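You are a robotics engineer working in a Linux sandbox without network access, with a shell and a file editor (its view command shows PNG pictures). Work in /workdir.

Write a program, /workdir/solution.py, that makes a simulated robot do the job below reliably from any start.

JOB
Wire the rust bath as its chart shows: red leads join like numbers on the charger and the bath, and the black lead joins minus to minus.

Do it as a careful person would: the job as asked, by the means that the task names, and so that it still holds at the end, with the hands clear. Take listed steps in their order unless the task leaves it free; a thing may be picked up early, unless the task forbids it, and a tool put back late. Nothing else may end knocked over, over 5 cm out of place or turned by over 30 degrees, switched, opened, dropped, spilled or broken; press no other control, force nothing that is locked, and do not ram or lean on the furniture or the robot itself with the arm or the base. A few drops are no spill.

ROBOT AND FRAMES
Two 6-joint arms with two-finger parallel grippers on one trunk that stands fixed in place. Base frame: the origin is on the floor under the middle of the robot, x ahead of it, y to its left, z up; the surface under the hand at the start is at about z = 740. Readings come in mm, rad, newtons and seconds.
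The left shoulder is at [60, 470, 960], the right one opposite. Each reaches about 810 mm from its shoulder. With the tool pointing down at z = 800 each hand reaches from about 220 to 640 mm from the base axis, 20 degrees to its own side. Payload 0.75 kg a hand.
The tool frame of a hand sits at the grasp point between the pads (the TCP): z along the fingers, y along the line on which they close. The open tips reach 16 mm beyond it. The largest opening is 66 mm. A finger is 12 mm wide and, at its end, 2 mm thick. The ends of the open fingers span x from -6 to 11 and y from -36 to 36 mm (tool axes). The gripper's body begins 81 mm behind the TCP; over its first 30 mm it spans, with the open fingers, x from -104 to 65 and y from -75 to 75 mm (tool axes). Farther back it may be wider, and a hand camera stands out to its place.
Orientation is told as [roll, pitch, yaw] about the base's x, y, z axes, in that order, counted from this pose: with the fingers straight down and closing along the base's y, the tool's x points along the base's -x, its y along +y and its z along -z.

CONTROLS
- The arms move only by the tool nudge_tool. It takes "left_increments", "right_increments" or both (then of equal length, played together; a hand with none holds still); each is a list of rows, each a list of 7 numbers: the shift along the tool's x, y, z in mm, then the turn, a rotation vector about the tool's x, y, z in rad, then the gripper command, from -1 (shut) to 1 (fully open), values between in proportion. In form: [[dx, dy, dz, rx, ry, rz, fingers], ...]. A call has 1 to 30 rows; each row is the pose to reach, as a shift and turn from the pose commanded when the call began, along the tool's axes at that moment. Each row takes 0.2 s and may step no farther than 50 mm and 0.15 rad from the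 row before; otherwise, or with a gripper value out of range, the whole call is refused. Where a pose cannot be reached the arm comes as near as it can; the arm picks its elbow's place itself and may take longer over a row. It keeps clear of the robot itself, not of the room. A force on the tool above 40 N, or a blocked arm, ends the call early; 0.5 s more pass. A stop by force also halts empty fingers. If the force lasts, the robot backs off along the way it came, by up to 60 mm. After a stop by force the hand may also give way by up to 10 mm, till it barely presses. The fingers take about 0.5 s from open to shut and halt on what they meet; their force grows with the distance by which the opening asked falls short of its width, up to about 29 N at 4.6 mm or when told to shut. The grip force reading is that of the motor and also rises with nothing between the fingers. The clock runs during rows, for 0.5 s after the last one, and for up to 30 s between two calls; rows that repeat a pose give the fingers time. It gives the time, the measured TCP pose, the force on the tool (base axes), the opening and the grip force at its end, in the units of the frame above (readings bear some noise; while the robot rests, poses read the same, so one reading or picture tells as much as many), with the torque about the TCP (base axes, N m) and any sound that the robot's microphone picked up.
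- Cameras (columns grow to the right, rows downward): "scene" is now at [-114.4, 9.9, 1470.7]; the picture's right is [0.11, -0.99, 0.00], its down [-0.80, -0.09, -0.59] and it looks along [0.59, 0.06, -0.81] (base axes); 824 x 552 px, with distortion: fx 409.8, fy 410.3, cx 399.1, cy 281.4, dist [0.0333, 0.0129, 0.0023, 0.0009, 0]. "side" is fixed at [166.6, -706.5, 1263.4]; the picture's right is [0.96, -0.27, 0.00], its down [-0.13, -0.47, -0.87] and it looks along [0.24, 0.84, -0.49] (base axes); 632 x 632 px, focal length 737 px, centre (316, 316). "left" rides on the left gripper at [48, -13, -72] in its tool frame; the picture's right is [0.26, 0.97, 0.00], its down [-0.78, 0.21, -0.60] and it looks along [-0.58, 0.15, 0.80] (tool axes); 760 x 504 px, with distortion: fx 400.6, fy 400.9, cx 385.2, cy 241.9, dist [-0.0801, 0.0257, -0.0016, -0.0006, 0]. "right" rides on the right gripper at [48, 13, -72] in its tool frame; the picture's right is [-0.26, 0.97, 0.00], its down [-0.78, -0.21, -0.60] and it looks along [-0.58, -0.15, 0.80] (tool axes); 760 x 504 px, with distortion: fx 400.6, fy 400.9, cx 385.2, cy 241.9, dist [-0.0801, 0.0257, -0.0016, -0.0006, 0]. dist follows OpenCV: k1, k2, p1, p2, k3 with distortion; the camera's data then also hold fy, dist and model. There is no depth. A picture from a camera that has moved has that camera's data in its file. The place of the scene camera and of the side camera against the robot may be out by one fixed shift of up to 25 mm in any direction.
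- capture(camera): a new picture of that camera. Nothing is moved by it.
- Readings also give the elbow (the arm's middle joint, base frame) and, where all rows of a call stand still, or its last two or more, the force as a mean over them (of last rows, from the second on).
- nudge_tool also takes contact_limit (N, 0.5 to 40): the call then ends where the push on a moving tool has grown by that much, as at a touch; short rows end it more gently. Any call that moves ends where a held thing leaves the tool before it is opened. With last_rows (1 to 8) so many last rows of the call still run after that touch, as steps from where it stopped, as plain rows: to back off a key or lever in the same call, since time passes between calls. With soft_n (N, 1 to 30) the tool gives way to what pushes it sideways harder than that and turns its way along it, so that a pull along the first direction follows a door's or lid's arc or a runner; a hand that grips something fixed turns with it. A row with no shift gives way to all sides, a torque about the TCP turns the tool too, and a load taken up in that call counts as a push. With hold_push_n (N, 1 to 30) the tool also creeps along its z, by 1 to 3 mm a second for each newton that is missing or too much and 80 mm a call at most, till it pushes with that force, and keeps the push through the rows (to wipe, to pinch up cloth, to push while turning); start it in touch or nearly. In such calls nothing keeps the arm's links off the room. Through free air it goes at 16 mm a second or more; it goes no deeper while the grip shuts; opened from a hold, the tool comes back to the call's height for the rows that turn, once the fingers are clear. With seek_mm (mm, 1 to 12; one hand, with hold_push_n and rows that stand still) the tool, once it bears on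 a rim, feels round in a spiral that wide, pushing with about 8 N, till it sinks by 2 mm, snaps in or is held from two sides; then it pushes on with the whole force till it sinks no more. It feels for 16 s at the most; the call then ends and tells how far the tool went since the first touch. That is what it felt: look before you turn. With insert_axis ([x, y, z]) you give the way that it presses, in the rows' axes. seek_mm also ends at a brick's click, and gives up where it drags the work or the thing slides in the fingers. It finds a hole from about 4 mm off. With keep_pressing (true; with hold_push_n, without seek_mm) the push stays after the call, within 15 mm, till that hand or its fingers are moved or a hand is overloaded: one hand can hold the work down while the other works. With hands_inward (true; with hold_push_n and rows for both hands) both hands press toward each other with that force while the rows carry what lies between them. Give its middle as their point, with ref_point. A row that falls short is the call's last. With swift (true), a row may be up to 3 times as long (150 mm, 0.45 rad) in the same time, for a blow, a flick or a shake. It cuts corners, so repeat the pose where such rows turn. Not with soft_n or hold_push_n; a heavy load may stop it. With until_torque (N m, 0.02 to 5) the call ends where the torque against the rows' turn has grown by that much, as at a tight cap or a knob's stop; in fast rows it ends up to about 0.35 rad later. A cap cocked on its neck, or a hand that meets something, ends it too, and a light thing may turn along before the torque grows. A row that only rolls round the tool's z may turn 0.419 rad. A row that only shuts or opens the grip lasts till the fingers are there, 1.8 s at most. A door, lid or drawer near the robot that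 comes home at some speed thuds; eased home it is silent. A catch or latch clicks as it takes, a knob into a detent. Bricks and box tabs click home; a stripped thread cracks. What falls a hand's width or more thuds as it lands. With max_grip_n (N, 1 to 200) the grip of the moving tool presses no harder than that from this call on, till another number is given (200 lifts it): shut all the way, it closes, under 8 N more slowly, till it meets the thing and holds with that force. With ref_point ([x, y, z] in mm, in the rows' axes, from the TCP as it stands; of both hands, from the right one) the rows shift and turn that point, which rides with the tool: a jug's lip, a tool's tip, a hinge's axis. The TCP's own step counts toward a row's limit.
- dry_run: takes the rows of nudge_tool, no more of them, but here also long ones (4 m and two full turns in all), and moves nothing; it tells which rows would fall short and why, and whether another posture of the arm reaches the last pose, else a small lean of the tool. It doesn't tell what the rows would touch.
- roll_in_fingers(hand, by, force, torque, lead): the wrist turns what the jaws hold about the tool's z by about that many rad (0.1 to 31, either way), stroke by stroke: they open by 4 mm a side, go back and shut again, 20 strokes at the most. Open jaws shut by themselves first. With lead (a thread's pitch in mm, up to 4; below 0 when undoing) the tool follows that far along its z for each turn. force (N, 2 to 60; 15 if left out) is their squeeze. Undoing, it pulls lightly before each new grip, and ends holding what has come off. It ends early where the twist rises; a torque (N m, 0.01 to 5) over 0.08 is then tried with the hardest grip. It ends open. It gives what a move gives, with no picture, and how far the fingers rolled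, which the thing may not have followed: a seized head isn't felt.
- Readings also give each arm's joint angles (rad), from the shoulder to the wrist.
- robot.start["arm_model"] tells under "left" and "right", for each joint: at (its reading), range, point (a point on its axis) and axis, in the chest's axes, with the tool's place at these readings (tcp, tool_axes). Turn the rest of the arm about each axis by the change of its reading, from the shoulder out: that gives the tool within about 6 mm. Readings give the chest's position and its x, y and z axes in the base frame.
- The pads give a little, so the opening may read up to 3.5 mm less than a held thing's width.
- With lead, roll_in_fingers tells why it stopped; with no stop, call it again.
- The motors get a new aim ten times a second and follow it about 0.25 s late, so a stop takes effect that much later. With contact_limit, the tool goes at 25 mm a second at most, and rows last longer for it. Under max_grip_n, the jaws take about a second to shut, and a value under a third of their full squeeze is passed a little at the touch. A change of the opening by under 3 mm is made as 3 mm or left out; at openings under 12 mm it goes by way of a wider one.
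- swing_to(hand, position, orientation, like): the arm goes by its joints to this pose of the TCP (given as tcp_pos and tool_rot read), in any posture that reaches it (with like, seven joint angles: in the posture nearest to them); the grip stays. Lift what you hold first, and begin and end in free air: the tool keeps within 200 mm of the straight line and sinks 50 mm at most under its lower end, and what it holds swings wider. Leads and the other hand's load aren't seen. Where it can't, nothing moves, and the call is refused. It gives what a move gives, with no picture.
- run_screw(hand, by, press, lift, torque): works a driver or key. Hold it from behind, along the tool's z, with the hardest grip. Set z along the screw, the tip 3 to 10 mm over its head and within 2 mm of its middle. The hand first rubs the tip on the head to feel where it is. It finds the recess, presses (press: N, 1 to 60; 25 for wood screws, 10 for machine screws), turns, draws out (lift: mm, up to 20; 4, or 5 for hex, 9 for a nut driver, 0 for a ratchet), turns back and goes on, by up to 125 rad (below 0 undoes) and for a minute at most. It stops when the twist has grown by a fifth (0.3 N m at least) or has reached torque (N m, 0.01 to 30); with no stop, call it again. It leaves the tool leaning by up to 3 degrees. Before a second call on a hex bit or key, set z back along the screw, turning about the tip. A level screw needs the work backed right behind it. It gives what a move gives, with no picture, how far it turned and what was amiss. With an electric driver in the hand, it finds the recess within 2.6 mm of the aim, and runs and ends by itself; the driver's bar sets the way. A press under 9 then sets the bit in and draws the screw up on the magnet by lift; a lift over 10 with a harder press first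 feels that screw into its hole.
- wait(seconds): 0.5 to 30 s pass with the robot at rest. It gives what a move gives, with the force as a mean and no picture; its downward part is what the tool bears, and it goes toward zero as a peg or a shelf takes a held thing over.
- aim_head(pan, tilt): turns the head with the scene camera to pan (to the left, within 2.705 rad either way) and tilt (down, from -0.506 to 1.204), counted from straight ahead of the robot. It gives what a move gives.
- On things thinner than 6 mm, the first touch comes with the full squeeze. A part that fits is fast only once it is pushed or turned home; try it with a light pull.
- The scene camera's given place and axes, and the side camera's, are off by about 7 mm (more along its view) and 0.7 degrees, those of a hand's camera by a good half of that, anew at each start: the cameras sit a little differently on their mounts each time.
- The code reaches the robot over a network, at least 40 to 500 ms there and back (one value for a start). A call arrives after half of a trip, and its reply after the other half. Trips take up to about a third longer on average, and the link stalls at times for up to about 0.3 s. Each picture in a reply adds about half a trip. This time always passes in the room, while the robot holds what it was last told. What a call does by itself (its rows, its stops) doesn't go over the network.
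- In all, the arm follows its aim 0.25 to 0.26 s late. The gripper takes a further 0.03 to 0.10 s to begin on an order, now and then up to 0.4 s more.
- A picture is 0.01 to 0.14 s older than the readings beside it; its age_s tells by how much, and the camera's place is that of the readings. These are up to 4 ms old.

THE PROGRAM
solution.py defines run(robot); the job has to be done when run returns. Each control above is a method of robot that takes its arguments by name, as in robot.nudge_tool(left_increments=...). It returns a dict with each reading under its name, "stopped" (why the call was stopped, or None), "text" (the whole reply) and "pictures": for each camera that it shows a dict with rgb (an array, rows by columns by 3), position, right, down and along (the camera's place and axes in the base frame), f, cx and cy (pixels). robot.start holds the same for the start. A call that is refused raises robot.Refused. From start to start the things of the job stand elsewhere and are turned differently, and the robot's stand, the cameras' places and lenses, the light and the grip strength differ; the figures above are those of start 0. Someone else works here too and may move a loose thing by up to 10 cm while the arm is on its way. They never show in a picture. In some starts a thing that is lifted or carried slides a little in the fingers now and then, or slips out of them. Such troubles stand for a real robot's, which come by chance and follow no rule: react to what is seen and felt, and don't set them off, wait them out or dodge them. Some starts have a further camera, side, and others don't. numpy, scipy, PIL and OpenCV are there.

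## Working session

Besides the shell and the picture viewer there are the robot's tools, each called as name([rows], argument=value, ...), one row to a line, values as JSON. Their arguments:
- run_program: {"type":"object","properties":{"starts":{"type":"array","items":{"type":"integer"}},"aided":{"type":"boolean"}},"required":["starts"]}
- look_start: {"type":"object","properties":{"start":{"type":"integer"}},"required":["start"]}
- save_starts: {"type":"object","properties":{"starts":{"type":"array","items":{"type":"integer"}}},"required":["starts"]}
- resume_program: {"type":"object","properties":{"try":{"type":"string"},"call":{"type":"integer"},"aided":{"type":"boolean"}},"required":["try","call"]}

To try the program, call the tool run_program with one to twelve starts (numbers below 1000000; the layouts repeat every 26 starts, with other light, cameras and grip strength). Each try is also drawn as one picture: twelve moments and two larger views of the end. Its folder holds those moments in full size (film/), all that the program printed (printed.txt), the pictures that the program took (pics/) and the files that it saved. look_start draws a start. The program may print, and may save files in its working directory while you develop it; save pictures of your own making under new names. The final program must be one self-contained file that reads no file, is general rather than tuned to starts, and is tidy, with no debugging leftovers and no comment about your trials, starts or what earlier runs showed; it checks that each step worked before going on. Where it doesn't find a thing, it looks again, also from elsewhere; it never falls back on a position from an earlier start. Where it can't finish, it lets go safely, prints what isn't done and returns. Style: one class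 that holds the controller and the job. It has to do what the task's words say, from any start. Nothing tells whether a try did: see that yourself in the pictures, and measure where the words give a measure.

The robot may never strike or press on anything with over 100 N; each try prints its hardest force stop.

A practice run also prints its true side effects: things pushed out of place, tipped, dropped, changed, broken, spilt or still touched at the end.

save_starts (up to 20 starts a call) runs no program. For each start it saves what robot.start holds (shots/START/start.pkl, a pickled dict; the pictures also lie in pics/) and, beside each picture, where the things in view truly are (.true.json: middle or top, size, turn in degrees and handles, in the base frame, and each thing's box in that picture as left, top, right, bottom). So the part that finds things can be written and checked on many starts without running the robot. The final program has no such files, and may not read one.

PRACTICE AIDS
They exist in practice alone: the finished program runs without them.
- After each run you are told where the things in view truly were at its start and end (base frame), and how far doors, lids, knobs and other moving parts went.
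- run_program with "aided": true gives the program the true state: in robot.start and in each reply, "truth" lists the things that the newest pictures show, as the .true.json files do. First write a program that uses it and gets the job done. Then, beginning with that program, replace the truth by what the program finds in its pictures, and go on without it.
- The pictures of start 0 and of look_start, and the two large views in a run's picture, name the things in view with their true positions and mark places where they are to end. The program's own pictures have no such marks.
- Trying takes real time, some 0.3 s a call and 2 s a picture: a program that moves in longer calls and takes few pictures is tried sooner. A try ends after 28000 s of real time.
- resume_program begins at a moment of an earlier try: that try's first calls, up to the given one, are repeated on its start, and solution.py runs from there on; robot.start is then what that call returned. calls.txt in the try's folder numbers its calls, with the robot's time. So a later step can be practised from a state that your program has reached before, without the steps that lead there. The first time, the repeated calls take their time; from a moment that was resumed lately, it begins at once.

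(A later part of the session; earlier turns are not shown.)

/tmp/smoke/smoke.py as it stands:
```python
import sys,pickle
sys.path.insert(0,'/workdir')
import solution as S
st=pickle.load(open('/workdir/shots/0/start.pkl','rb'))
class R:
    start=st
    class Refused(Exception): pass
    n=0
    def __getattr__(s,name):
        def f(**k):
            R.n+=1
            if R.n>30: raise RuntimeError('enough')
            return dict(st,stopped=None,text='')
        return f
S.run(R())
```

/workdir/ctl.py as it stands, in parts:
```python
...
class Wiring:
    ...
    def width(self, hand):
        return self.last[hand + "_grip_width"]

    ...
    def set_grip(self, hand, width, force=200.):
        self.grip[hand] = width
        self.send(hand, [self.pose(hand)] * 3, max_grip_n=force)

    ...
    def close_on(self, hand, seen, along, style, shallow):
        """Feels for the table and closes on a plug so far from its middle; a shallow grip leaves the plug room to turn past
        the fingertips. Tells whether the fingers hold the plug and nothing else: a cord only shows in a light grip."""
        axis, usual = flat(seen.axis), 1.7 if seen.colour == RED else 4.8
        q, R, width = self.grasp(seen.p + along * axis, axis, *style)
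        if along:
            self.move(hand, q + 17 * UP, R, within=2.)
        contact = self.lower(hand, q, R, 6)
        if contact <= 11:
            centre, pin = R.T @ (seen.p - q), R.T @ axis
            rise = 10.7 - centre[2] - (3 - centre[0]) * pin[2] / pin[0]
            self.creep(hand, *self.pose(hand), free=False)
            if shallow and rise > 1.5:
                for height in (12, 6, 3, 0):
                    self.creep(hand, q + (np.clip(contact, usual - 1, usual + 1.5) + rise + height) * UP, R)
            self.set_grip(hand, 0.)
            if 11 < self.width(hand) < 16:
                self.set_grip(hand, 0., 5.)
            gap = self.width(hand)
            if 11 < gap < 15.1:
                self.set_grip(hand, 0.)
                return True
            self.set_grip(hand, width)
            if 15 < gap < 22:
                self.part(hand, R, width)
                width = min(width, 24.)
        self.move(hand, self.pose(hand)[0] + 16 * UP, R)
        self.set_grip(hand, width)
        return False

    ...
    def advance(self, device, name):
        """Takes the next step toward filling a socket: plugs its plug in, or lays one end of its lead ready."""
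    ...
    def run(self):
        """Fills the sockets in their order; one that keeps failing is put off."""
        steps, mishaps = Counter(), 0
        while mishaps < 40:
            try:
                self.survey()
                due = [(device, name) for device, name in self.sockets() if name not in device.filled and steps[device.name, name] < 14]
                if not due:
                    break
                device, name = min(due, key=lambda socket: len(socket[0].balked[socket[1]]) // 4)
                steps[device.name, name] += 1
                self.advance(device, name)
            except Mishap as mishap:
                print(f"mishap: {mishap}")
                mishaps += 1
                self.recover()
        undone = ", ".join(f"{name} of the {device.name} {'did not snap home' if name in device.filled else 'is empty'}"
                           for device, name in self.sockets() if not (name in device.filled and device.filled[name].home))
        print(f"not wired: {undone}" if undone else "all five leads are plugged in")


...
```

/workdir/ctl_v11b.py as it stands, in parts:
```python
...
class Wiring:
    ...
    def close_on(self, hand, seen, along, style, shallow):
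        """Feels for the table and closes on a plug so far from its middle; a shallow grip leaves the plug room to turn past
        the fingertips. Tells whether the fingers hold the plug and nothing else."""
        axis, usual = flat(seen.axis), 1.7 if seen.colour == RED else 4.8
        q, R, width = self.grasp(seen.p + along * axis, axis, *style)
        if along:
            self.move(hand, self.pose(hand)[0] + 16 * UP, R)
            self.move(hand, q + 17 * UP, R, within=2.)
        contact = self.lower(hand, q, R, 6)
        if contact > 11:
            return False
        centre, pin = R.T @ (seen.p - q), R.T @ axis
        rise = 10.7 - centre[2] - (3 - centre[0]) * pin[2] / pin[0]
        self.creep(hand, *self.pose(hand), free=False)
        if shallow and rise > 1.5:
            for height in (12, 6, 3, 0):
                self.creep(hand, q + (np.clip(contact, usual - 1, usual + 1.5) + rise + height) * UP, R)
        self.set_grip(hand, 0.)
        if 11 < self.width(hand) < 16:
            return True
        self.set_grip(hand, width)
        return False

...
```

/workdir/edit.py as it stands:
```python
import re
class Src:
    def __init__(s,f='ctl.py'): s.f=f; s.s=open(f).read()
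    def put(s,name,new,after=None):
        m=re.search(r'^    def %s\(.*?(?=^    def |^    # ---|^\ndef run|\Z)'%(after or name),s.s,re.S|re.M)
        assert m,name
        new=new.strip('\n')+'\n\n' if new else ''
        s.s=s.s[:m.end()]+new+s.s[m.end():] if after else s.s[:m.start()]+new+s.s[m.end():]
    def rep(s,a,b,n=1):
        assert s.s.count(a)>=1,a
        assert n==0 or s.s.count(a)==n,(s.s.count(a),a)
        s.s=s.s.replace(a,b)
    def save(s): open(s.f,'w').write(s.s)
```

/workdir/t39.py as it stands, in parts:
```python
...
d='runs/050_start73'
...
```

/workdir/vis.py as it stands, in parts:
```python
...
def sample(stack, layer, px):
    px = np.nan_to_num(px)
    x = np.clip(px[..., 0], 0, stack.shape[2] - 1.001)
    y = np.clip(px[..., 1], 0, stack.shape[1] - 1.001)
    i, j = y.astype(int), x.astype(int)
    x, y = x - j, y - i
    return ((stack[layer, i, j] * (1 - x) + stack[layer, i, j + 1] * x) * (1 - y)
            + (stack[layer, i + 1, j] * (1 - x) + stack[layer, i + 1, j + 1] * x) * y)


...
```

```bash
cd /workdir; cut -c1-130 runs/053_start81/log.txt | sed -n 15,100p; ls runs/053_start81/*.jpg
```

```text
   plugs R[ 359 -137  746]100/91
 close_on right plugR[ 359. -137.] -3 (1.57,0,False) False
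    #228 t350 r 2 c[ 360.2 -133.3  770.1] -> [ 358.7 -135.1  769.3] F [-3. -4.  0.] w 31.0  
    #229 t351 r 2 c[ 360.2 -133.3  770.1] -> [ 360.1 -133.6  769.8] F [-2. -3.  0.] w 31.0  
  lower right [ 360.2 -133.3  753.1] R[69.  0.  0.] 6
     #230 t352 r 2 c[ 360.2 -133.3  763.1] -> [ 360.3 -132.2  763.8] F [-2. -3.  2.] w 31.0  
     #231 t354 r 2 c[ 360.2 -133.3  760.6] -> [ 361.2 -132.6  760.8] F [-1.  0.  1.] w 31.0  
     #232 t355 r 2 c[ 360.2 -133.3  758.1] -> [ 361.  -132.2  759.9] F [1. 2. 1.] w 31.0  
     #233 t356 r 2 c[ 360.2 -133.3  755.6] -> [ 360.9 -132.   758. ] F [1. 0. 2.] w 31.0  
     #234 t357 r 2 c[ 360.2 -133.3  753.1] -> [ 360.8 -132.7  754.4] F [-0. -0.  3.] w 31.0  
     #235 t358 r 2 c[ 360.2 -133.3  750.6] -> [ 361.2 -132.5  754.3] F [-6. -8. 10.] w 30.8  
   = 1.20
    #236 t360 r 2 c[ 361.2 -132.5  754.3] -> [ 361.3 -132.4  754.3] F [-4. -5.  7.] w 30.8  
    #237 t361 r 3  -> [ 362.  -131.4  754.3] F [-2. -2.  3.] w 13.8 {'max_grip_n': 200.0} 
    #238 t363 r 3  -> [ 362.2 -131.1  754.5] F [-3. -3.  1.] w 16.6 {'max_grip_n': 5.0} 
    #239 t364 r 3  -> [ 363.1 -131.1  754.6] F [-1. -2.  2.] w 31.4 {'max_grip_n': 200.0} 
    #240 t366 r 3 c[ 363.1 -131.1  764.6] -> [ 359.7 -134.1  759.2] F [-1. -1. -3.] w 31.4  
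    #241 t367 r 2 c[ 363.1 -131.1  764.6] -> [ 363.  -131.6  763.5] F [-1. -1. -2.] w 31.4  
    #242 t369 r 3  -> [ 365.3 -131.2  765.9] F [ 1.  1. -2.] w 15.5 {'max_grip_n': 200.0} 
  lower right [ 363.1 -131.1  752.6] R[69.  0.  0.] 4
     #243 t370 r 3 c[ 363.1 -131.1  760.6] -> [ 366.  -128.2  765.4] F [1. 1. 1.] w 15.5  
     #244 t371 r 2 c[ 363.1 -131.1  758.1] -> [ 361.8 -130.3  758.8] F [2. 1. 2.] w 15.5  
     #245 t373 r 2 c[ 363.1 -131.1  755.6] -> [ 361.8 -130.6  757.6] F [-5. -3.  8.] w 15.4  
     #246 t374 r 2 c[ 363.1 -131.1  753.1] -> [ 362.1 -130.6  757.4] F [-5. -5. 11.] w 15.2  
   = 4.80
    #247 t375 r 3  -> [ 360.7 -128.7  757.6] F [-7. -4. 16.] w 30.4 {'max_grip_n': 200.0} 
    #248 t377 r 4 c[ 360.7 -128.7  773.6] -> [ 359.4 -133.   765.1] F [ 0.  1. -2.] w 31.1  
    #249 t379 r 3  -> [ 359.5 -132.8  766.2] F [-0.  1. -2.] w 24.1 {'max_grip_n': 200.0} 
  = False
   #250 pic right true [355.0, -140.0, 748.0] tilt 90 yaw 160.0
 close_on right plugR[ 359. -137.] 0 (1.57,0,False) True
  lower right [ 359.1 -136.1  753.1] R[69.  0.  0.] 6
     #251 t380 r 2 c[ 359.1 -136.1  763.1] -> [ 359.5 -136.   762.7] F [ 3.  4. -2.] w 24.1  
     #252 t382 r 3 c[ 359.1 -136.1  760.6] -> [ 359.1 -135.6  762.6] F [-0. -0. -0.] w 24.1  
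     #253 t383 r 2 c[ 359.1 -136.1  758.1] -> [ 358.3 -137.2  757.5] F [-4. -4. 12.] w 23.9  
     #254 t384 r 2 c[ 359.1 -136.1  755.6] -> [ 358.5 -137.1  757. ] F [-7. -8. 18.] w 23.8  
     #255 t386 r 2 c[ 359.1 -136.1  753.1] -> [ 358.5 -136.9  756.6] F [-8. -9. 20.] w 23.6  
   = 3.50
    #256 t387 r 2 c[ 358.5 -136.9  756.6] -> [ 358.6 -136.9  756.6] F [-7. -8. 19.] w 23.6  
    #257 t388 r 3 c[ 359.1 -136.1  771.5] -> [ 355.8 -139.8  758.3] F [ 1. -1. -2.] w 24.2  
    #258 t389 r 2 c[ 359.1 -136.1  765.5] -> [ 358.  -136.6  764.4] F [ 4.  4. -2.] w 24.1  
    #259 t391 r 2 c[ 359.1 -136.1  762.5] -> [ 359.7 -135.9  764.6] F [-3. -4.  0.] w 24.1  
    #260 t392 r 2 c[ 359.1 -136.1  759.5] -> [ 361.1 -135.4  764.1] F [-2. -1.  2.] w 24.1  
    #261 t394 r 3  -> [ 361.8 -133.   768.3] F [-2. -4.  7.] w 0.0 {'max_grip_n': 200.0} 
    #262 t395 r 3  -> [ 361.8 -134.7  764.3] F [-1. -2.  2.] w 31.0 {'max_grip_n': 200.0} 
    #263 t396 r 3 c[ 361.8 -134.7  780.3] -> [ 359.3 -138.3  772.4] F [-1. -0. -3.] w 31.0  
    #264 t398 r 3  -> [ 359.9 -137.8  773.2] F [-0. -0. -3.] w 31.0 {'max_grip_n': 200.0} 
  = False
   #265 pic right true [354.0, -139.0, 747.0] tilt 90 yaw 160.0
 close_on right plugR[ 359. -137.] 7 (1.57,0,False) False
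    #266 t400 r 2 c[ 356.6 -142.7  770.1] -> [ 357.4 -141.4  771.4] F [ 3.  4. -1.] w 31.0  
  lower right [ 356.6 -142.7  753.1] R[69.  0.  0.] 6
     #267 t401 r 3 c[ 356.6 -142.7  763.1] -> [ 357.8 -143.   767.7] F [1. 1. 2.] w 31.0  
     #268 t402 r 2 c[ 356.6 -142.7  760.6] -> [ 356.4 -144.   761.3] F [-2. -3.  2.] w 31.0  
     #269 t404 r 2 c[ 356.6 -142.7  758.1] -> [ 357.  -141.9  758.6] F [-3. -4.  3.] w 31.1  
     #270 t405 r 2 c[ 356.6 -142.7  755.6] -> [ 357.3 -140.8  758.4] F [ 0. -1.  5.] w 31.1  
   = 5.30
    #271 t406 r 2 c[ 357.3 -140.8  758.4] -> [ 357.1 -140.9  758.2] F [-0. -1.  5.] w 31.1  
    #272 t408 r 3  -> [ 357.2 -140.4  758. ] F [ 1. -0.  3.] w 13.6 {'max_grip_n': 200.0} 
    #273 t409 r 3  -> [ 356.8 -140.5  757.9] F [-0. -1.  3.] w 14.3 {'max_grip_n': 5.0} 
    #274 t410 r 3  -> [ 357.  -140.2  757.4] F [ 2. -1.  6.] w 13.6 {'max_grip_n': 200.0} 
  = True
   #275 pic right true [356.0, -137.0, 749.0] tilt 93 yaw 153.0
   #276 t413 r 4 m[ 362.3 -126.2  842.4] -> [ 356.9 -133.6  820.7] F [-1. -1. -2.] w 13.6  
   #277 pic right true [355.0, -129.0, 813.0] tilt 95 yaw 151.0
   held False 0.41 0.05 [-3.5 -0.2 11.8] slant 93.1
   held True 0.77 0.65 [-7.1 -0.5 12.1] slant 94.3
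 mount [(array([-0.2,  2.8,  3.7]), np.float64(0.92)), (array([-3.6, -0.2,  6. ]), np.float64(0.97))] offset [array([19.2, 19.4,  
trim bath 2
   #278 t417 r 12 m[333.  -52.5 821.7] -> [337.3 -47.7 843. ] F [-2. -3.  0.] w 13.6  
   #279 t419 r 6 c[346.3 -67.4 781.7] -> [347.8 -62.7 785.3] F [-0.  2.  2.] w 13.6  
   #280 t420 r 3 c[346.3 -67.4 781.7] -> [346.9 -68.5 779.8] F [ 2.  6. -0.] w 13.6  
   #281 t422 r 3  -> [347.2 -69.  779.5] F [ 1.  4. -1.] w 14.2 {'max_grip_n': 5.0} 
 lower right [346.3 -67.4 751.7] R[132.   0.  45.] 11
    #282 t423 r 2 c[346.3 -67.4 766.7] -> [346.9 -67.8 768.8] F [-2. -6.  3.] w 14.3  
    #283 t425 r 2 c[346.3 -67.4 764.2] -> [346.  -67.1 765.6] F [ 1. -1.  4.] w 14.4  
    #284 t426 r 2 c[346.3 -67.4 761.7] -> [346.8 -67.5 763.1] F [ 1. -2.  5.] w 14.6  
    #285 t427 r 2 c[346.3 -67.4 759.2] -> [346.9 -67.6 760.1] F [-1. -7.  4.] w 14.5  
    #286 t428 r 2 c[346.3 -67.4 756.7] -> [347.1 -67.1 759.7] F [ -5. -10.  10.] w 14.2  
  = 7.96
   #287 t430 r 4 c[347.1 -67.1 759.7] F9 -> [347.3 -66.9 759.4] F [-3. -9. 19.] w 14.2  
   #288 t431 r 2 c[347.3 -66.9 759.4] -> [347.2 -66.9 759.4] F [-1. -2. 10.] w 14.2  
   #289 t433 r 3  -> [347.4 -66.7 759.3] F [-0.  3. 12.] w 13.4 {'max_grip_n': 200.0} 
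   #290 t434 r 3 m[347.4 -66.7 829.3] -> [344.3 -68.1 806.3] F [ 3.  6. -3.] w 13.4  
   #291 pic right true [341.0, -77.0, 795.0] tilt 94 yaw -143.0
   held False 0.53 0.47 [-6.7 -0.9 12.3] slant 61.0
runs/053_start81/o000.jpg
runs/053_start81/o220.jpg
runs/053_start81/o223.jpg
runs/053_start81/o225.jpg
runs/053_start81/o227.jpg
runs/053_start81/o250.jpg
runs/053_start81/o265.jpg
runs/053_start81/o275.jpg
runs/053_start81/o277.jpg
runs/053_start81/o291.jpg
```

```bash
cd /workdir && python3 - <<'EOF'
from PIL import Image
ims=[Image.open('runs/053_start81/o%d.jpg'%n).resize((608,403)) for n in (250,265,275,277)]
W=Image.new('RGB',(1216,806))
for i,im in enumerate(ims): W.paste(im,((i%2)*608,(i//2)*403))
W.save('v/a.png')
EOF
```

```text
(no output)
```

View /workdir/v/a.png

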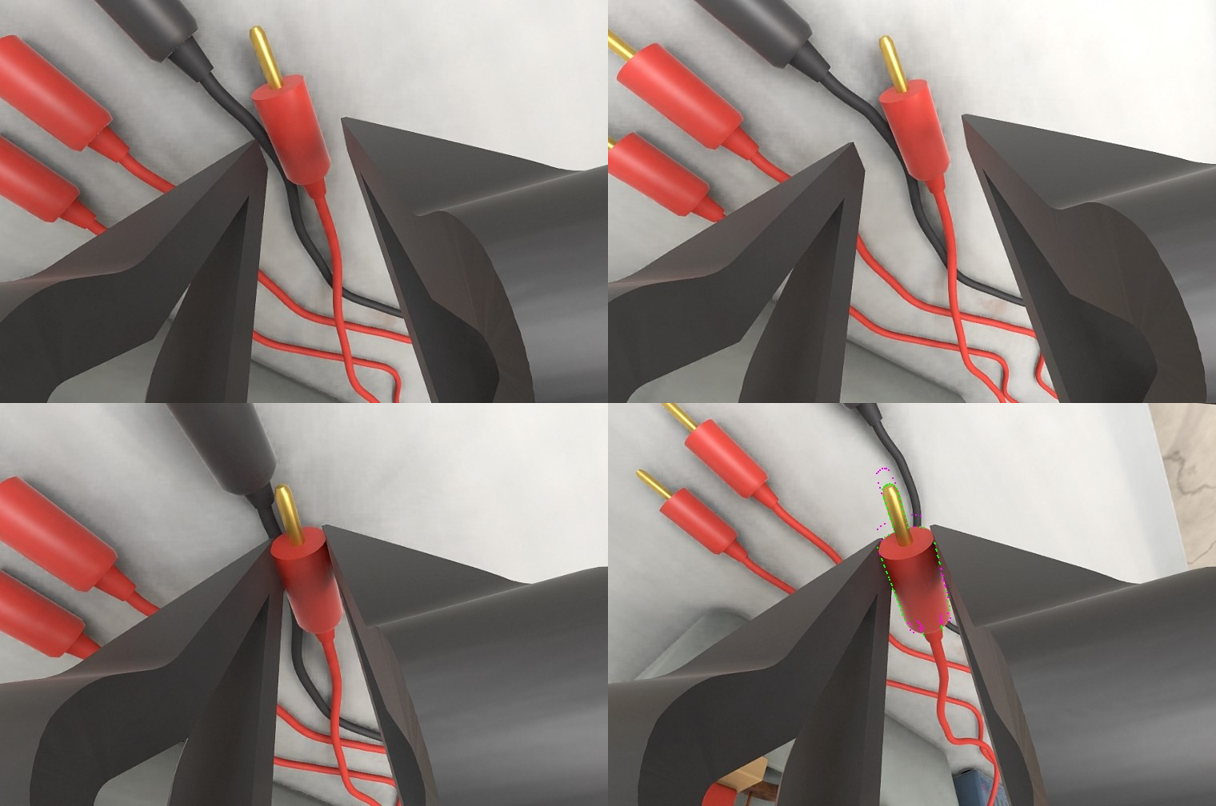

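```bash
cd /workdir && cp ctl_v11b.py ctl.py && cat > ed18.py <<'EOF'
from edit import Src
s=Src('ctl.py')
s.rep('''Tells whether the fingers hold the plug and nothing else."""''', '''Tells whether the fingers hold the plug and nothing else; a cord beside it only shows in a light grip."""''')
s.rep('''        if 11 < self.width(hand) < 16:
            return True
        self.set_grip(hand, width)
        return False
''', '''        if 11 < self.width(hand) < 16:
            self.set_grip(hand, 0., 5.)
        alone = 11 < self.width(hand) < 15.1
        self.set_grip(hand, 0. if alone else width)
        return alone
''')
s.save()
EOF
python3 ed18.py; cp ctl.py ctl_v12.py; diff ctl_v11.py ctl.py; cat build.py; cat dev.py geo.py
```

```text
576c576
<         the fingertips. Tells whether the fingers hold the plug and nothing else."""
---
>         the fingertips. Tells whether the fingers hold the plug and nothing else; a cord beside it only shows in a light grip."""
593,595c593,596
<             return True
<         self.set_grip(hand, width)
<         return False
---
>             self.set_grip(hand, 0., 5.)
>         alone = 11 < self.width(hand) < 15.1
>         self.set_grip(hand, 0. if alone else width)
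>         return alone
716c717
<             if slack > 60 and feasible(p, R):
---
>             if slack > 70 and feasible(p, R):
import sys
parts=[open('vis.py').read(), open('dev.py').read().replace('from vis import *\n\n\n',''), open('geo.py').read(), open('ctl.py').read()]
s='\n\n'.join(p.strip('\n')+'\n' for p in parts)
d=s
for a,b in (('shown=in_sight(view, px, 3))','shown=in_sight(view, px, 3), px=px)'),('colour=colour, paint','colour=colour, fit=fit, paint'),('Bag(p=p, R=R, discs','Bag(p=p, R=R, fit=fit, discs'),('Bag(p=p, axis=axis, ends','Bag(p=p, axis=axis, fit=fit, ends')):
    assert d.count(a)==1,a; d=d.replace(a,b)
open('lib.py','w').write(d)
extra=''.join('\n'+a+'\n' for a in sys.argv[1:] if a!='final')
open('solution.py','w').write(s if 'final' in sys.argv else d+open('debug.py').read()+extra)
from vis import *


def box_outline(eye, low, high, layer, pitch):
    """The silhouette of a box as seen from eye, all in the box's axes."""
    low, high = np.array(low, float), np.array(high, float)
    parts = []
    for i in range(3):
        j, k = (i + 1) % 3, (i + 2) % 3
        for sj in (-1, 1):
            for sk in (-1, 1):
                a = low.copy()
                a[j], a[k] = (high if sj > 0 else low)[j], (high if sk > 0 else low)[k]
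                faces_j, faces_k = sj * (eye[j] - a[j]) > 0, sk * (eye[k] - a[k]) > 0
                if faces_j != faces_k and not (i < 2 and a[2] == low[2]):
                    b = a.copy()
                    a[i], b[i] = low[i] + 3, high[i] - 3
                    ends = (a, b) if (sj * sk > 0) == faces_j else (b, a)
                    parts.append(strip(*ends, max(2, int((high[i] - low[i]) / pitch)), layer))
    return np.vstack(parts) if parts else np.zeros((0, 7))


def rectangle(x0, x1, y0, y1, layer, pitch):
    corners = np.array([(x0, y0, 0), (x1, y0, 0), (x1, y1, 0), (x0, y1, 0), (x0, y0, 0)], float)
    return np.vstack([strip(a, b, int(np.linalg.norm(b - a) / pitch), layer) for a, b in zip(corners, corners[1:])])


def spots(xs, ys, zs, layer, wanted):
    return np.stack(grid(xs, ys, zs), 1), layer, wanted


def charger_model():
    row, pitch = -15.9, 38.8
    sockets = {name: np.array([row, (2 - i) * pitch, 0]) for i, name in enumerate(("1", "2", "3", "4", "minus"))}

    def outline(eye):
        parts = [box_outline(eye, (-64.4, -99.5, -75), (64.4, 99.5, 0), BLUE, 8), rectangle(19.5, 59.8, -92, -36.7, WHITE, 6)]
        for name, (x, y, _) in sockets.items():
            parts += [circle(x, y, 10.55, DARK if name == "minus" else RED, 24), circle(x, y, 2.2, DARK, 6)]
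        return np.vstack(parts)

    reds = np.array([p + d for name, p in sockets.items() if name != "minus" for d in ((6, 0, 0), (-6, 0, 0), (0, 6, 0), (0, -6, 0))])
    groups = [(reds, RED, 1), spots([row], pitch * np.arange(-2.5, 3), [0], BLUE, 1), spots([row - 5, row + 5], [-2 * pitch - 5, -2 * pitch + 5], [0], RED, 0),
              spots([20, 35, 50], [-20, 10, 40, 70, 90], [0], BLUE, 1), spots([22, 34, 46], [-82, -63, -44], [0], WHITE, 1),
              spots([-58], [-90, -57, -19, 19, 57, 90], [0], BLUE, 1), spots([-30, 10, 40], [-112, 112], [0], BLUE, 0), spots([77], [-60, 0, 60], [0], BLUE, 0)]
    return Bag(name="charger", top=820., half=np.array([65., 100.]), solids=[(0, 65, 100, 820)], sockets=sockets, outline=outline,
               groups=groups, behind_plug=(BLUE, 0, (15, 18, 21, 24)), plain_rings=(12.5, 14), filled={})


def bath_model():
    sockets = {name: np.array([x, y, 0.]) for name, x, y in (("1", 49, 85), ("2", -40, 85), ("3", 49, -85), ("4", -40, -85), ("minus", -25.1, 0))}

    def outline(eye):
        parts = []
        for name, (x, y, _) in sockets.items():
            parts += [circle(x, y, 9.85, GOLD, 24), circle(x, y, 2.1, DARK, 6),
                      box_outline(eye, (x - 34.5, y - 17.8, -18), (x + 15.4, y + 17.8, 0), DARK if name == "minus" else RED, 6)]
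        return np.vstack(parts)

    def around(names, offsets):
        return np.array([sockets[name] + (*d, 0) for name in names for d in offsets])

    ring, block = ((6, 0), (-6, 0), (0, 6), (0, -6)), ((10, 14), (10, -14), (-12, 14), (-12, -14), (-28, 14), (-28, -14))
    groups = [(around(sockets, ring), GOLD, 1), (around("1234", block), RED, 1), (around(["minus"], block[:4]), DARK, 1),
              (around("1234", ((-10, 33), (-10, -33))), RED, 0)]
    return Bag(name="bath", top=846., half=np.array([84., 122.]), solids=[(0, 84, 122, 822), (-5, 71, 104, 846)], sockets=sockets,
               outline=outline, groups=groups, behind_plug=(GOLD, 90, (0, 2)), plain_rings=(6, 8.6), filled={})


def uncovered(model, eye, points):
    """Which points of a device are not behind a plug that stands on it; all in the device's axes."""
    clear = np.ones(len(points), bool)
    sight = unit(points - eye)
    for name in model.filled:
        for height in (3, 13, 23, 33):
            middle = model.sockets[name] + height * UP - eye
            clear &= np.linalg.norm(middle - (sight @ middle)[:, None] * sight, axis=1) > 9
    return clear


def device_score(view, model, eye, shifts, turns):
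    groups = [(points[uncovered(model, eye, points)], layer, wanted) for points, layer, wanted in model.groups]
    if model.filled:
        stands = [(model.sockets[name] + height * UP, plug.colour) for name, plug in model.filled.items() for height in (10, 18, 26)]
        groups.append((np.array([at for at, _ in stands]), np.array([colour for _, colour in stands]), 1))
    score = 1.0
    for points, layer, wanted in groups:
        px = project(view, points @ turns.transpose(0, 2, 1) + shifts[:, None])
        seen = in_sight(view, px)
        match, unseen = 1 - np.abs(sample(view.paint, layer, px) - wanted), 0.2 * len(points) + 0.1
        score = score * (0.1 + 0.9 * ((match * seen).sum(1) + 0.5 * unseen) / (seen.sum(1) + unseen))
    return score


def fit_device(view, model, p, R, spread, reaches, pivot):
    eye = R.T @ (view.p - p)
    outline = model.outline(eye)
    depth = (outline[:, :3] @ R.T + p - view.p) @ view.R[:, 2]
    sight = unit(eye - outline[:, :3])
    outline = outline[(depth > 30) & (sight[:, 2] > 0.16) & uncovered(model, eye, outline[:, :3])]

    def pose(x):
        return pivot + x[:3] + turn(x[3:]) @ (p - pivot), turn(x[3:]) @ R

    fit = fit_outline(view, lambda x: placed(outline, *pose(x)), spread, reaches)
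    p, R = pose(fit.x)
    discs = {name: fit.good[np.linalg.norm(outline[:, :3] - at, axis=1) < 11].sum() for name, at in model.sockets.items()}
    return Bag(p=p, R=R, discs=discs, score=fit.good.sum() / (fit.shown.sum() + 30))


def find_device(view, model, p, R, span, twist, spread, step, pivot=None):
    """Searches within span (mm) and twist (rad) of a pose for the best fit; turns are about pivot."""
    dx, dy, yaw = grid(*[step * np.arange(-(span // step), span // step + 1)] * 2, np.linspace(-twist, twist, 2 * int(twist / 0.07) + 1))
    shifts, turns, eye = p + np.c_[dx, dy, 0 * dx] @ R.T, R @ turn(yaw[:, None] * UP), R.T @ (view.p - p)
    score = np.concatenate([device_score(view, model, eye, shifts[i:i + 4000], turns[i:i + 4000]) for i in range(0, len(dx), 4000)])
    score *= 1 - 0.3 * (dx ** 2 + dy ** 2) / (span + 1) ** 2 / 2
    grain = np.linalg.norm(model.sockets["minus"] - eye) / view.f[0]
    reaches = np.clip(np.array([2, 1.4, 0.8, 0.4]) * step / grain, 2, 25).tolist() + [3, 2]
    fits = []
    while len(fits) < 4 and score.max() > 0:
        best = score.argmax()
        fits.append(fit_device(view, model, shifts[best], turns[best], spread, reaches, shifts[best] if pivot is None else pivot))
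        score[np.linalg.norm(shifts - shifts[best], axis=1) < 15] = 0
    return max(fits, key=lambda found: found.score)


def cord_near(view, model, name, p, R):
    """Whether something redder or darker crosses the plain surface round a socket of a device at this pose."""
    rings = np.vstack([circle(0, 0, radius, 0, 40)[:, :3] for radius in model.plain_rings])
    px = project(view, p + (model.sockets[name] + rings) @ R.T)
    px = px[in_sight(view, px)]
    if len(px) < 10:
        return False
    red, dark = sample(view.hue, RED, px), sample(view.hue, DARK, px)
    return np.sum(red > np.percentile(red, 30) + 45) + np.sum(dark > np.median(dark) + 40) > 7
SIDES = {"left": 1, "right": -1}
STRAIGHT_DOWN = np.diag([-1., 1., -1.])
TABLE = 740.
LYING = TABLE + 7.5
CORD = 490.
SLACK = 350.
TRAIL = 385.
UPRIGHT = np.pi / 2
CORNER = np.array([8.3, 0, 15])
JOINTS = (0, 1, 3, 4, 5, 6)
PLAY = np.radians([0.16, 0.8, 0.34, 0.05, 0.2, 0.05])
STIFFNESS = 1000 * np.array([150., 230, 260, 57, 87, 10])


def tool_axes(heading, lean=0., roll=0.):
    """A tool that faces heading, with its fingers leaning that way and rolled about that direction."""
    return Rotation.from_euler("ZXY", [heading, roll, -lean]).as_matrix() @ STRAIGHT_DOWN


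def level(heading):
    return np.array([np.cos(heading), np.sin(heading), 0.])


def heading_of(v):
    return np.arctan2(v[1], v[0])


def wrapped(angle):
    return (angle + np.pi) % (2 * np.pi) - np.pi


def aligning(a, b):
    """The least turn that takes the direction a to b."""
    return turn(unit(np.cross(a, b)) * np.arccos(np.clip(a @ b, -1, 1)))


def gripper_points(hand, width):
    """Points on the hull of the gripper in tool axes, and which of them lie on the fingers."""
    fingers = [(x, side * (width / 2 + 2 + 0.3 * (16 - z)), z) for side in (1, -1) for z in (15, 5, -8, -22, -36, -50, -62)
               for x in (min(8 + 0.3 * (16 - z), 28), max(-2 - 0.39 * (16 - z), -28))]
    body = np.vstack([np.stack(grid(*part), 1) for part in (
        ((-20, 0, 20), np.linspace(-75, 75, 13), [-73]), ((-32, 32), np.linspace(-75, 75, 7), [-100]),
        ((45, 65), np.array((-10, 0, 10)) - 16 * SIDES[hand], (-73, -93)),
        ((-65, -106), (-21, 0, 21), [-105]), ([-118], (-21, 0, 21), [-133]), ((-35, 35), (-35, 0, 35), (-140, -180, -220)))])
    return np.vstack([fingers, body]), np.arange(len(fingers) + len(body)) < len(fingers)


def box_distance(points, centre, heading, half):
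    d = np.abs((points - centre) @ turn(UP * heading)) - half
    return np.linalg.norm(np.maximum(d, 0), axis=-1) + np.minimum(d.max(-1), 0)


def twist_between(start, goal):
    return np.r_[goal[0] - start[0], turn_of(goal[1] @ start[1].T)]


def fit_held(view, p, axis, colour, search=False):
    """Fits a plug between the fingers, in tool axes: about the given pose, or after a search all round it."""
    across = np.array([0., 1, 0])
    away = np.cross(axis, across)
    if search:
        along, deep, pitch = grid(np.arange(-12, 13.), np.arange(-8, 9, 2.), np.arange(-.5, .51, .1))
        shifts, turns = p + along[:, None] * axis + deep[:, None] * away, turn(pitch[:, None] * across)
        best = edge_support(view, placed(plug_outline(view.p, p, axis, colour), -p, np.eye(3)), shifts, turns, 3.).argmax()
        p, axis = shifts[best], turns[best] @ axis
        away = unit(np.cross(axis, across))

    def pose(x):
        return p + x[0] * axis + x[1] * away + x[2] * across, turn(x[3] * across + x[4] * away) @ axis

    spread, reaches = ([4, 3, .5, .1, .02], [6, 3, 2, 2]) if search else ([.5, .2, .3, .003, .005], [3, 2])
    fit = fit_outline(view, lambda x: plug_outline(view.p, *pose(x), colour), spread, reaches)
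    p, axis = pose(fit.x)
    ends = fit.good[ENDS].mean()
    return Bag(p=p, axis=axis, ends=ends, match=(ends + fit.good.sum() / max(fit.shown.sum(), 30)) / 2)
```

```bash
cd /workdir && cat > ed19.py <<'EOF'
from edit import Src
s=Src('ctl.py')
s.rep('''                self.advance(device, name)
            except Mishap as mishap:
''','''                self.advance(device, name)
            except (Mishap, ValueError, IndexError) as mishap:
''')
s.rep('''"""Fills the sockets in their order; one that keeps failing is put off."""''',
      '''"""Fills the sockets in their order; one that keeps failing is put off. After a failed step or fit it looks anew."""''')
s.save()
s=Src('vis.py')
s.rep("""    px = np.nan_to_num(px)
""","")
s.save()
EOF
python3 ed19.py; cp ctl.py ctl_v12.py; cp vis.py vis_v12.py; python3 build.py final; python3 chk.py; (cd /tmp/smoke && python3 smoke.py 2>&1 | tail -3); head -12 solution.py; grep -n -i -E "debug|pickle|open\(|truth|#" solution.py; awk '{ if (length($0)>160) print FILENAME": "FNR" "length($0) }' solution.py; wc solution.py
```

```text
    if R.n>30: raise RuntimeError('enough')
               ^^^^^^^^^^^^^^^^^^^^^^^^^^^^
RuntimeError: enough
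from collections import Counter
from types import SimpleNamespace as Bag
import cv2
import numpy as np
from scipy.optimize import linear_sum_assignment
from scipy.sparse import coo_matrix
from scipy.sparse.csgraph import dijkstra
from scipy.spatial.transform import Rotation

UP = np.array([0., 0., 1.])
RED, GOLD, DARK, GREEN, BLUE, WHITE = range(6)

586:    # ---------------------------------------------------------------- moving
742:    # ---------------------------------------------------------------- reach and room
852:    # ---------------------------------------------------------------- looking
1088:    # ---------------------------------------------------------------- handling
1480:    # ---------------------------------------------------------------- the job
 1632 12108 89867 solution.py
```

```bash
cd /workdir && python3 - <<'EOF'
s=open('vis.py').read()
open('vis.py','w').write('"""Wires the rust bath to its charger: finds the leads by sight, takes each plug from the table and presses it home."""\n'+s)
EOF
cp vis.py vis_v12.py; python3 build.py final; python3 chk.py; (cd /tmp/smoke && python3 smoke.py 2>&1 | tail -1); cp solution.py final_v12.py
```

```text
RuntimeError: enough
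```

run_program(starts=[106,108,109,115,117,123])

```text
start 106: the program ran to its end; ended at 2268 s after 1569 calls; force stops 0; side effects: none; picture: runs/054_start106/film.png
truly, at the start (base frame, mm): red lead middle [279.0, -82.0, 743.0]; red banana plug middle [270.0, 187.0, 747.0], turned -179.0 degrees; red banana plug middle [289.0, -351.0, 747.0], turned -180.0 degrees; red lead middle [333.0, -105.0, 743.0]; red banana plug middle [332.0, 164.0, 747.0], turned 179.0 degrees; red banana plug middle [334.0, -374.0, 747.0], turned 178.0 degrees; red lead middle [402.0, -73.0, 743.0]; red banana plug middle [402.0, 196.0, 747.0], turned -180.0 degrees; red banana plug middle [402.0, -342.0, 747.0], turned 180.0 degrees; red lead middle [442.0, -100.0, 743.0]; red banana plug middle [447.0, 169.0, 747.0], turned 178.0 degrees; red banana plug middle [437.0, -369.0, 747.0], turned 177.0 degrees; black lead middle [369.0, -70.0, 743.0]; black banana plug middle [369.0, 199.0, 747.0], turned -180.0 degrees; black banana plug middle [369.0, -339.0, 747.0], turned 180.0 degrees; blue charger middle [582.0, 60.0, 780.0], turned -88.0 degrees
truly, at the end (base frame, mm): red lead middle [636.0, -4.0, 839.0]; red banana plug middle [562.0, 135.0, 831.0], turned 7.0 degrees; red banana plug middle [601.0, -105.0, 857.0], turned 120.0 degrees; red lead middle [613.0, -19.0, 848.0]; red banana plug middle [563.0, 97.0, 831.0], turned 14.0 degrees; red banana plug middle [511.0, -105.0, 859.0], turned 155.0 degrees; red lead middle [629.0, -113.0, 859.0]; red banana plug middle [565.0, 60.0, 831.0], turned 8.0 degrees; red banana plug middle [602.0, -277.0, 857.0], turned 169.0 degrees; red lead middle [602.0, -140.0, 881.0]; red banana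 plug middle [566.0, 22.0, 831.0], turned -27.0 degrees; red banana plug middle [512.0, -277.0, 857.0], turned 173.0 degrees; black lead middle [617.0, -120.0, 848.0]; black banana plug middle [568.0, -16.0, 832.0], turned 160.0 degrees; black banana plug middle [527.0, -191.0, 857.0], turned -2.0 degrees; grey rust bath middle [548.0, -191.0, 793.0], turned -90.0 degrees
mishap: the right arm was stopped: stopped in row 4 (right hand): the held thing left the tool; the commanded pose is now the measured one
the right arm was stopped: stopped in row 12 (right hand): the arm was blocked; the commanded pose is now the measured one
the plug slipped out of the fingers
mishap: a plug is nowhere to be seen
mishap: a plug is nowhere to be seen
mishap: a plug is nowhere to be seen
mishap: a plug is nowhere to be seen
mishap: a plug is nowhere to be seen
mishap: a plug is nowhere to be seen
mishap: a plug is nowhere to be seen
mishap: a plug is nowhere to be seen
mishap: a plug is nowhere to be seen
mishap: a plug is nowhere to be seen
mishap: a plug is nowhere to be seen
mishap: a plug is nowhere to be seen
mishap: a plug is nowhere to be seen
mishap: the fingers did not close on the plug
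mishap: the plug does not take its place in the fingers
not wired: 2 of the bath is empty

start 108: the program ran to its end; ended at 1221 s after 812 calls; force stops 0; side effects: none; picture: runs/054_start108/film.png
truly, at the start (base frame, mm): red lead middle [288.0, 45.0, 743.0]; red banana plug middle [304.0, 313.0, 747.0], turned 175.0 degrees; red banana plug middle [273.0, -224.0, 747.0], turned 175.0 degrees; red lead middle [336.0, 75.0, 743.0]; red banana plug middle [336.0, 344.0, 747.0], turned -180.0 degrees; red banana plug middle [336.0, -194.0, 747.0], turned 180.0 degrees; red lead middle [402.0, 77.0, 743.0]; red banana plug middle [402.0, 346.0, 747.0], turned -180.0 degrees; red banana plug middle [402.0, -192.0, 747.0], turned 180.0 degrees; red lead middle [453.0, 59.0, 743.0]; red banana plug middle [469.0, 329.0, 747.0], turned 170.0 degrees; red banana plug middle [481.0, -209.0, 747.0], turned 177.0 degrees; black lead middle [369.0, 80.0, 743.0]; black banana plug middle [369.0, 349.0, 747.0], turned -180.0 degrees; black banana plug middle [369.0, -189.0, 747.0], turned 180.0 degrees; grey rust bath middle [545.0, -32.0, 793.0], turned -90.0 degrees
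truly, at the end (base frame, mm): red lead middle [643.0, 164.0, 851.0]; red banana plug middle [562.0, 286.0, 831.0], turned 19.0 degrees; red banana plug middle [597.0, 52.0, 857.0], turned 145.0 degrees; red lead middle [615.0, 126.0, 856.0]; red banana plug middle [565.0, 248.0, 831.0], turned 16.0 degrees; red banana plug middle [507.0, 52.0, 857.0], turned -167.0 degrees; red lead middle [634.0, 47.0, 844.0]; red banana plug middle [569.0, 210.0, 831.0], turned 14.0 degrees; red banana plug middle [597.0, -120.0, 857.0], turned -155.0 degrees; red lead middle [592.0, -12.0, 882.0]; red banana plug middle [572.0, 172.0, 831.0], turned -18.0 degrees; red banana plug middle [507.0, -120.0, 858.0], turned 92.0 degrees; black lead middle [598.0, -6.0, 868.0]; black banana plug middle [576.0, 134.0, 832.0], turned -54.0 degrees; black banana plug middle [522.0, -34.0, 857.0], turned 111.0 degrees; grooved sheave middle [565.0, -565.0, 748.0], turned -90.0 degrees
all five leads are plugged in

start 109: the program ran to its end; ended at 1188 s after 881 calls; force stops 0; side effects: none; picture: runs/054_start109/film.png
truly, at the start (base frame, mm): red lead middle [282.0, 62.0, 743.0]; red banana plug middle [288.0, 331.0, 747.0], turned 178.0 degrees; red banana plug middle [277.0, -207.0, 747.0], turned 177.0 degrees; red lead middle [328.0, -6.0, 743.0]; red banana plug middle [323.0, 263.0, 747.0], turned 180.0 degrees; red banana plug middle [332.0, -275.0, 747.0], turned 179.0 degrees; red lead middle [402.0, 27.0, 743.0]; red banana plug middle [402.0, 296.0, 747.0], turned -180.0 degrees; red banana plug middle [402.0, -242.0, 747.0], turned 180.0 degrees; red lead middle [435.0, 35.0, 743.0]; red banana plug middle [435.0, 304.0, 747.0],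 turned -180.0 degrees; red banana plug middle [435.0, -234.0, 747.0], turned 180.0 degrees; black lead middle [369.0, 30.0, 743.0]; black banana plug middle [369.0, 299.0, 747.0], turned -180.0 degrees; black banana plug middle [369.0, -239.0, 747.0], turned 180.0 degrees; grey rust bath middle [545.0, -82.0, 793.0], turned -90.0 degrees
truly, at the end (base frame, mm): red lead middle [618.0, 136.0, 840.0]; red banana plug middle [518.0, 252.0, 831.0], turned 10.0 degrees; red banana plug middle [598.0, 3.0, 857.0], turned -142.0 degrees; red lead middle [583.0, 101.0, 846.0]; red banana plug middle [515.0, 214.0, 831.0], turned 16.0 degrees; red banana plug middle [508.0, 3.0, 857.0], turned 162.0 degrees; red lead middle [611.0, 10.0, 880.0]; red banana plug middle [513.0, 176.0, 831.0], turned -1.0 degrees; red banana plug middle [598.0, -169.0, 857.0], turned 156.0 degrees; red lead middle [582.0, -11.0, 886.0]; red banana plug middle [510.0, 138.0, 831.0], turned -26.0 degrees; red banana plug middle [508.0, -169.0, 857.0], turned -135.0 degrees; black lead middle [596.0, -9.0, 868.0]; black banana plug middle [508.0, 100.0, 831.0], turned 1.0 degrees; black banana plug middle [523.0, -83.0, 857.0], turned 136.0 degrees; blue charger middle [530.0, 175.0, 780.0], turned -94.0 degrees
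mishap: the plug does not take its place in the fingers
all five leads are plugged in

start 115: the program ran to its end; ended at 1225 s after 832 calls; force stops 0; side effects: none; picture: runs/054_start115/film.png
truly, at the start (base frame, mm): red lead middle [305.0, 1.0, 743.0]; red banana plug middle [304.0, 270.0, 747.0], turned 179.0 degrees; red banana plug middle [306.0, -268.0, 747.0], turned 178.0 degrees; red lead middle [336.0, 25.0, 743.0]; red banana plug middle [336.0, 294.0, 747.0], turned -180.0 degrees; red banana plug middle [336.0, -244.0, 747.0], turned 180.0 degrees; red lead middle [402.0, 27.0, 743.0]; red banana plug middle [402.0, 296.0, 747.0], turned -180.0 degrees; red banana plug middle [402.0, -242.0, 747.0], turned 180.0 degrees; red lead middle [440.0, 53.0, 743.0]; red banana plug middle [445.0, 322.0, 747.0], turned 178.0 degrees; red banana plug middle [435.0, -216.0, 747.0], turned 177.0 degrees; black lead middle [369.0, 30.0, 743.0]; black banana plug middle [369.0, 299.0, 747.0], turned -180.0 degrees; black banana plug middle [369.0, -239.0, 747.0], turned 180.0 degrees; grey rust bath middle [552.0, -65.0, 793.0], turned -87.0 degrees
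truly, at the end (base frame, mm): red lead middle [634.0, 152.0, 848.0]; red banana plug middle [520.0, 254.0, 832.0], turned 8.0 degrees; red banana plug middle [602.0, 24.0, 857.0], turned -161.0 degrees; red lead middle [599.0, 118.0, 858.0]; red banana plug middle [521.0, 216.0, 831.0], turned 20.0 degrees; red banana plug middle [512.0, 20.0, 857.0], turned -171.0 degrees; red lead middle [601.0, 0.0, 897.0]; red banana plug middle [521.0, 178.0, 832.0], turned -1.0 degrees; red banana plug middle [609.0, -148.0, 857.0], turned 175.0 degrees; red lead middle [594.0, 8.0, 893.0]; red banana plug middle [521.0, 140.0, 831.0], turned -22.0 degrees; red banana plug middle [519.0, -152.0, 857.0], turned -110.0 degrees; black lead middle [594.0, -16.0, 866.0]; black banana plug middle [522.0, 102.0, 831.0], turned 3.0 degrees; black banana plug middle [531.0, -66.0, 857.0], turned -178.0 degrees; grooved sheave middle [565.0, -615.0, 748.0], turned -90.0 degrees
mishap: the right hand can't get at the socket
all five leads are plugged in

start 117: the program ran to its end; ended at 1427 s after 876 calls; force stops 0; side effects: none; picture: runs/054_start117/film.png
truly, at the start (base frame, mm): red lead middle [248.0, 42.0, 743.0]; red banana plug middle [242.0, 311.0, 747.0], turned 180.0 degrees; red banana plug middle [254.0, -227.0, 747.0], turned 179.0 degrees; red lead middle [286.0, 25.0, 743.0]; red banana plug middle [286.0, 294.0, 747.0], turned -180.0 degrees; red banana plug middle [286.0, -244.0, 747.0], turned 180.0 degrees; red lead middle [352.0, 27.0, 743.0]; red banana plug middle [352.0, 296.0, 747.0], turned -180.0 degrees; red banana plug middle [352.0, -242.0, 747.0], turned 180.0 degrees; red lead middle [385.0, 35.0, 743.0];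 red banana plug middle [385.0, 304.0, 747.0], turned -180.0 degrees; red banana plug middle [385.0, -234.0, 747.0], turned 180.0 degrees; black lead middle [319.0, 30.0, 743.0]; black banana plug middle [319.0, 299.0, 747.0], turned -180.0 degrees; black banana plug middle [319.0, -239.0, 747.0], turned 180.0 degrees; blue charger middle [501.0, 173.0, 780.0], turned -74.0 degrees
truly, at the end (base frame, mm): red lead middle [556.0, 117.0, 837.0]; red banana plug middle [463.0, 242.0, 831.0], turned 49.0 degrees; red banana plug middle [548.0, 3.0, 857.0], turned 151.0 degrees; red lead middle [548.0, 95.0, 860.0]; red banana plug middle [474.0, 205.0, 831.0], turned 28.0 degrees; red banana plug middle [458.0, 3.0, 857.0], turned 155.0 degrees; red lead middle [573.0, -4.0, 870.0]; red banana plug middle [484.0, 169.0, 831.0], turned 32.0 degrees; red banana plug middle [548.0, -169.0, 857.0], turned 76.0 degrees; red lead middle [527.0, -41.0, 878.0]; red banana plug middle [495.0, 132.0, 831.0], turned 15.0 degrees; red banana plug middle [458.0, -169.0, 857.0], turned -156.0 degrees; black lead middle [545.0, -44.0, 869.0]; black banana plug middle [505.0, 96.0, 831.0], turned 2.0 degrees; black banana plug middle [473.0, -83.0, 857.0], turned 92.0 degrees; grooved sheave middle [515.0, -615.0, 748.0], turned -90.0 degrees
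all five leads are plugged in

start 123: the program ran to its end; ended at 986 s after 759 calls; force stops 0; side effects: none; picture: runs/054_start123/film.png
truly, at the start (base frame, mm): red lead middle [235.0, 30.0, 743.0]; red banana plug middle [242.0, 299.0, 747.0], turned 177.0 degrees; red banana plug middle [227.0, -239.0, 747.0], turned 177.0 degrees; red lead middle [286.0, 25.0, 743.0]; red banana plug middle [286.0, 294.0, 747.0], turned -180.0 degrees; red banana plug middle [286.0, -244.0, 747.0], turned 180.0 degrees; red lead middle [352.0, 27.0, 743.0]; red banana plug middle [352.0, 296.0, 747.0], turned -180.0 degrees; red banana plug middle [352.0, -242.0, 747.0], turned 180.0 degrees; red lead middle [385.0, 35.0, 743.0]; red banana plug middle [385.0, 304.0, 747.0], turned -180.0 degrees; red banana plug middle [385.0, -234.0, 747.0], turned 180.0 degrees; black lead middle [319.0, 30.0, 743.0]; black banana plug middle [319.0, 299.0, 747.0], turned -180.0 degrees; black banana plug middle [319.0, -239.0, 747.0], turned 180.0 degrees; grey rust bath middle [498.0, -74.0, 793.0], turned -92.0 degrees
truly, at the end (base frame, mm): red lead middle [576.0, 112.0, 840.0]; red banana plug middle [493.0, 255.0, 831.0], turned 9.0 degrees; red banana plug middle [553.0, 12.0, 857.0], turned 95.0 degrees; red lead middle [550.0, 102.0, 852.0]; red banana plug middle [487.0, 218.0, 831.0], turned 8.0 degrees; red banana plug middle [462.0, 14.0, 857.0], turned 177.0 degrees; red lead middle [571.0, 10.0, 888.0]; red banana plug middle [480.0, 181.0, 831.0], turned 13.0 degrees; red banana plug middle [548.0, -160.0, 857.0], turned 142.0 degrees; red lead middle [524.0, -33.0, 887.0]; red banana plug middle [474.0, 143.0, 831.0], turned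 -19.0 degrees; red banana plug middle [458.0, -158.0, 858.0], turned 179.0 degrees; black lead middle [541.0, -22.0, 867.0]; black banana plug middle [468.0, 106.0, 831.0], turned -8.0 degrees; black banana plug middle [475.0, -72.0, 857.0], turned 133.0 degrees; grooved sheave middle [515.0, -615.0, 748.0], turned -90.0 degrees
all five leads are plugged in
```

```bash
cd /workdir; cmp solution.py final_v12.py && echo same; ls runs/054_start106 runs/054_start106/pics | head -20; head -5 runs/054_start106/calls.txt; grep -n -i -E "snap|stopped|thud|left the tool" runs/054_start106/calls.txt | cut -c1-200 | head -40
```

```text
same
runs/054_start106:
calls.txt
film
film.png
pics
printed.txt
solution.py

runs/054_start106/pics:
000_left.json
000_left.png
000_right.json
000_right.png
000_scene.json
000_scene.png
000_side.json
000_side.png
005_scene.json
005_scene.png
009_left.json
1 2.5 s nudge_tool
2 4.0 s nudge_tool
3 5.2 s aim_head
4 5.3 s capture
5 11.2 s nudge_tool
```

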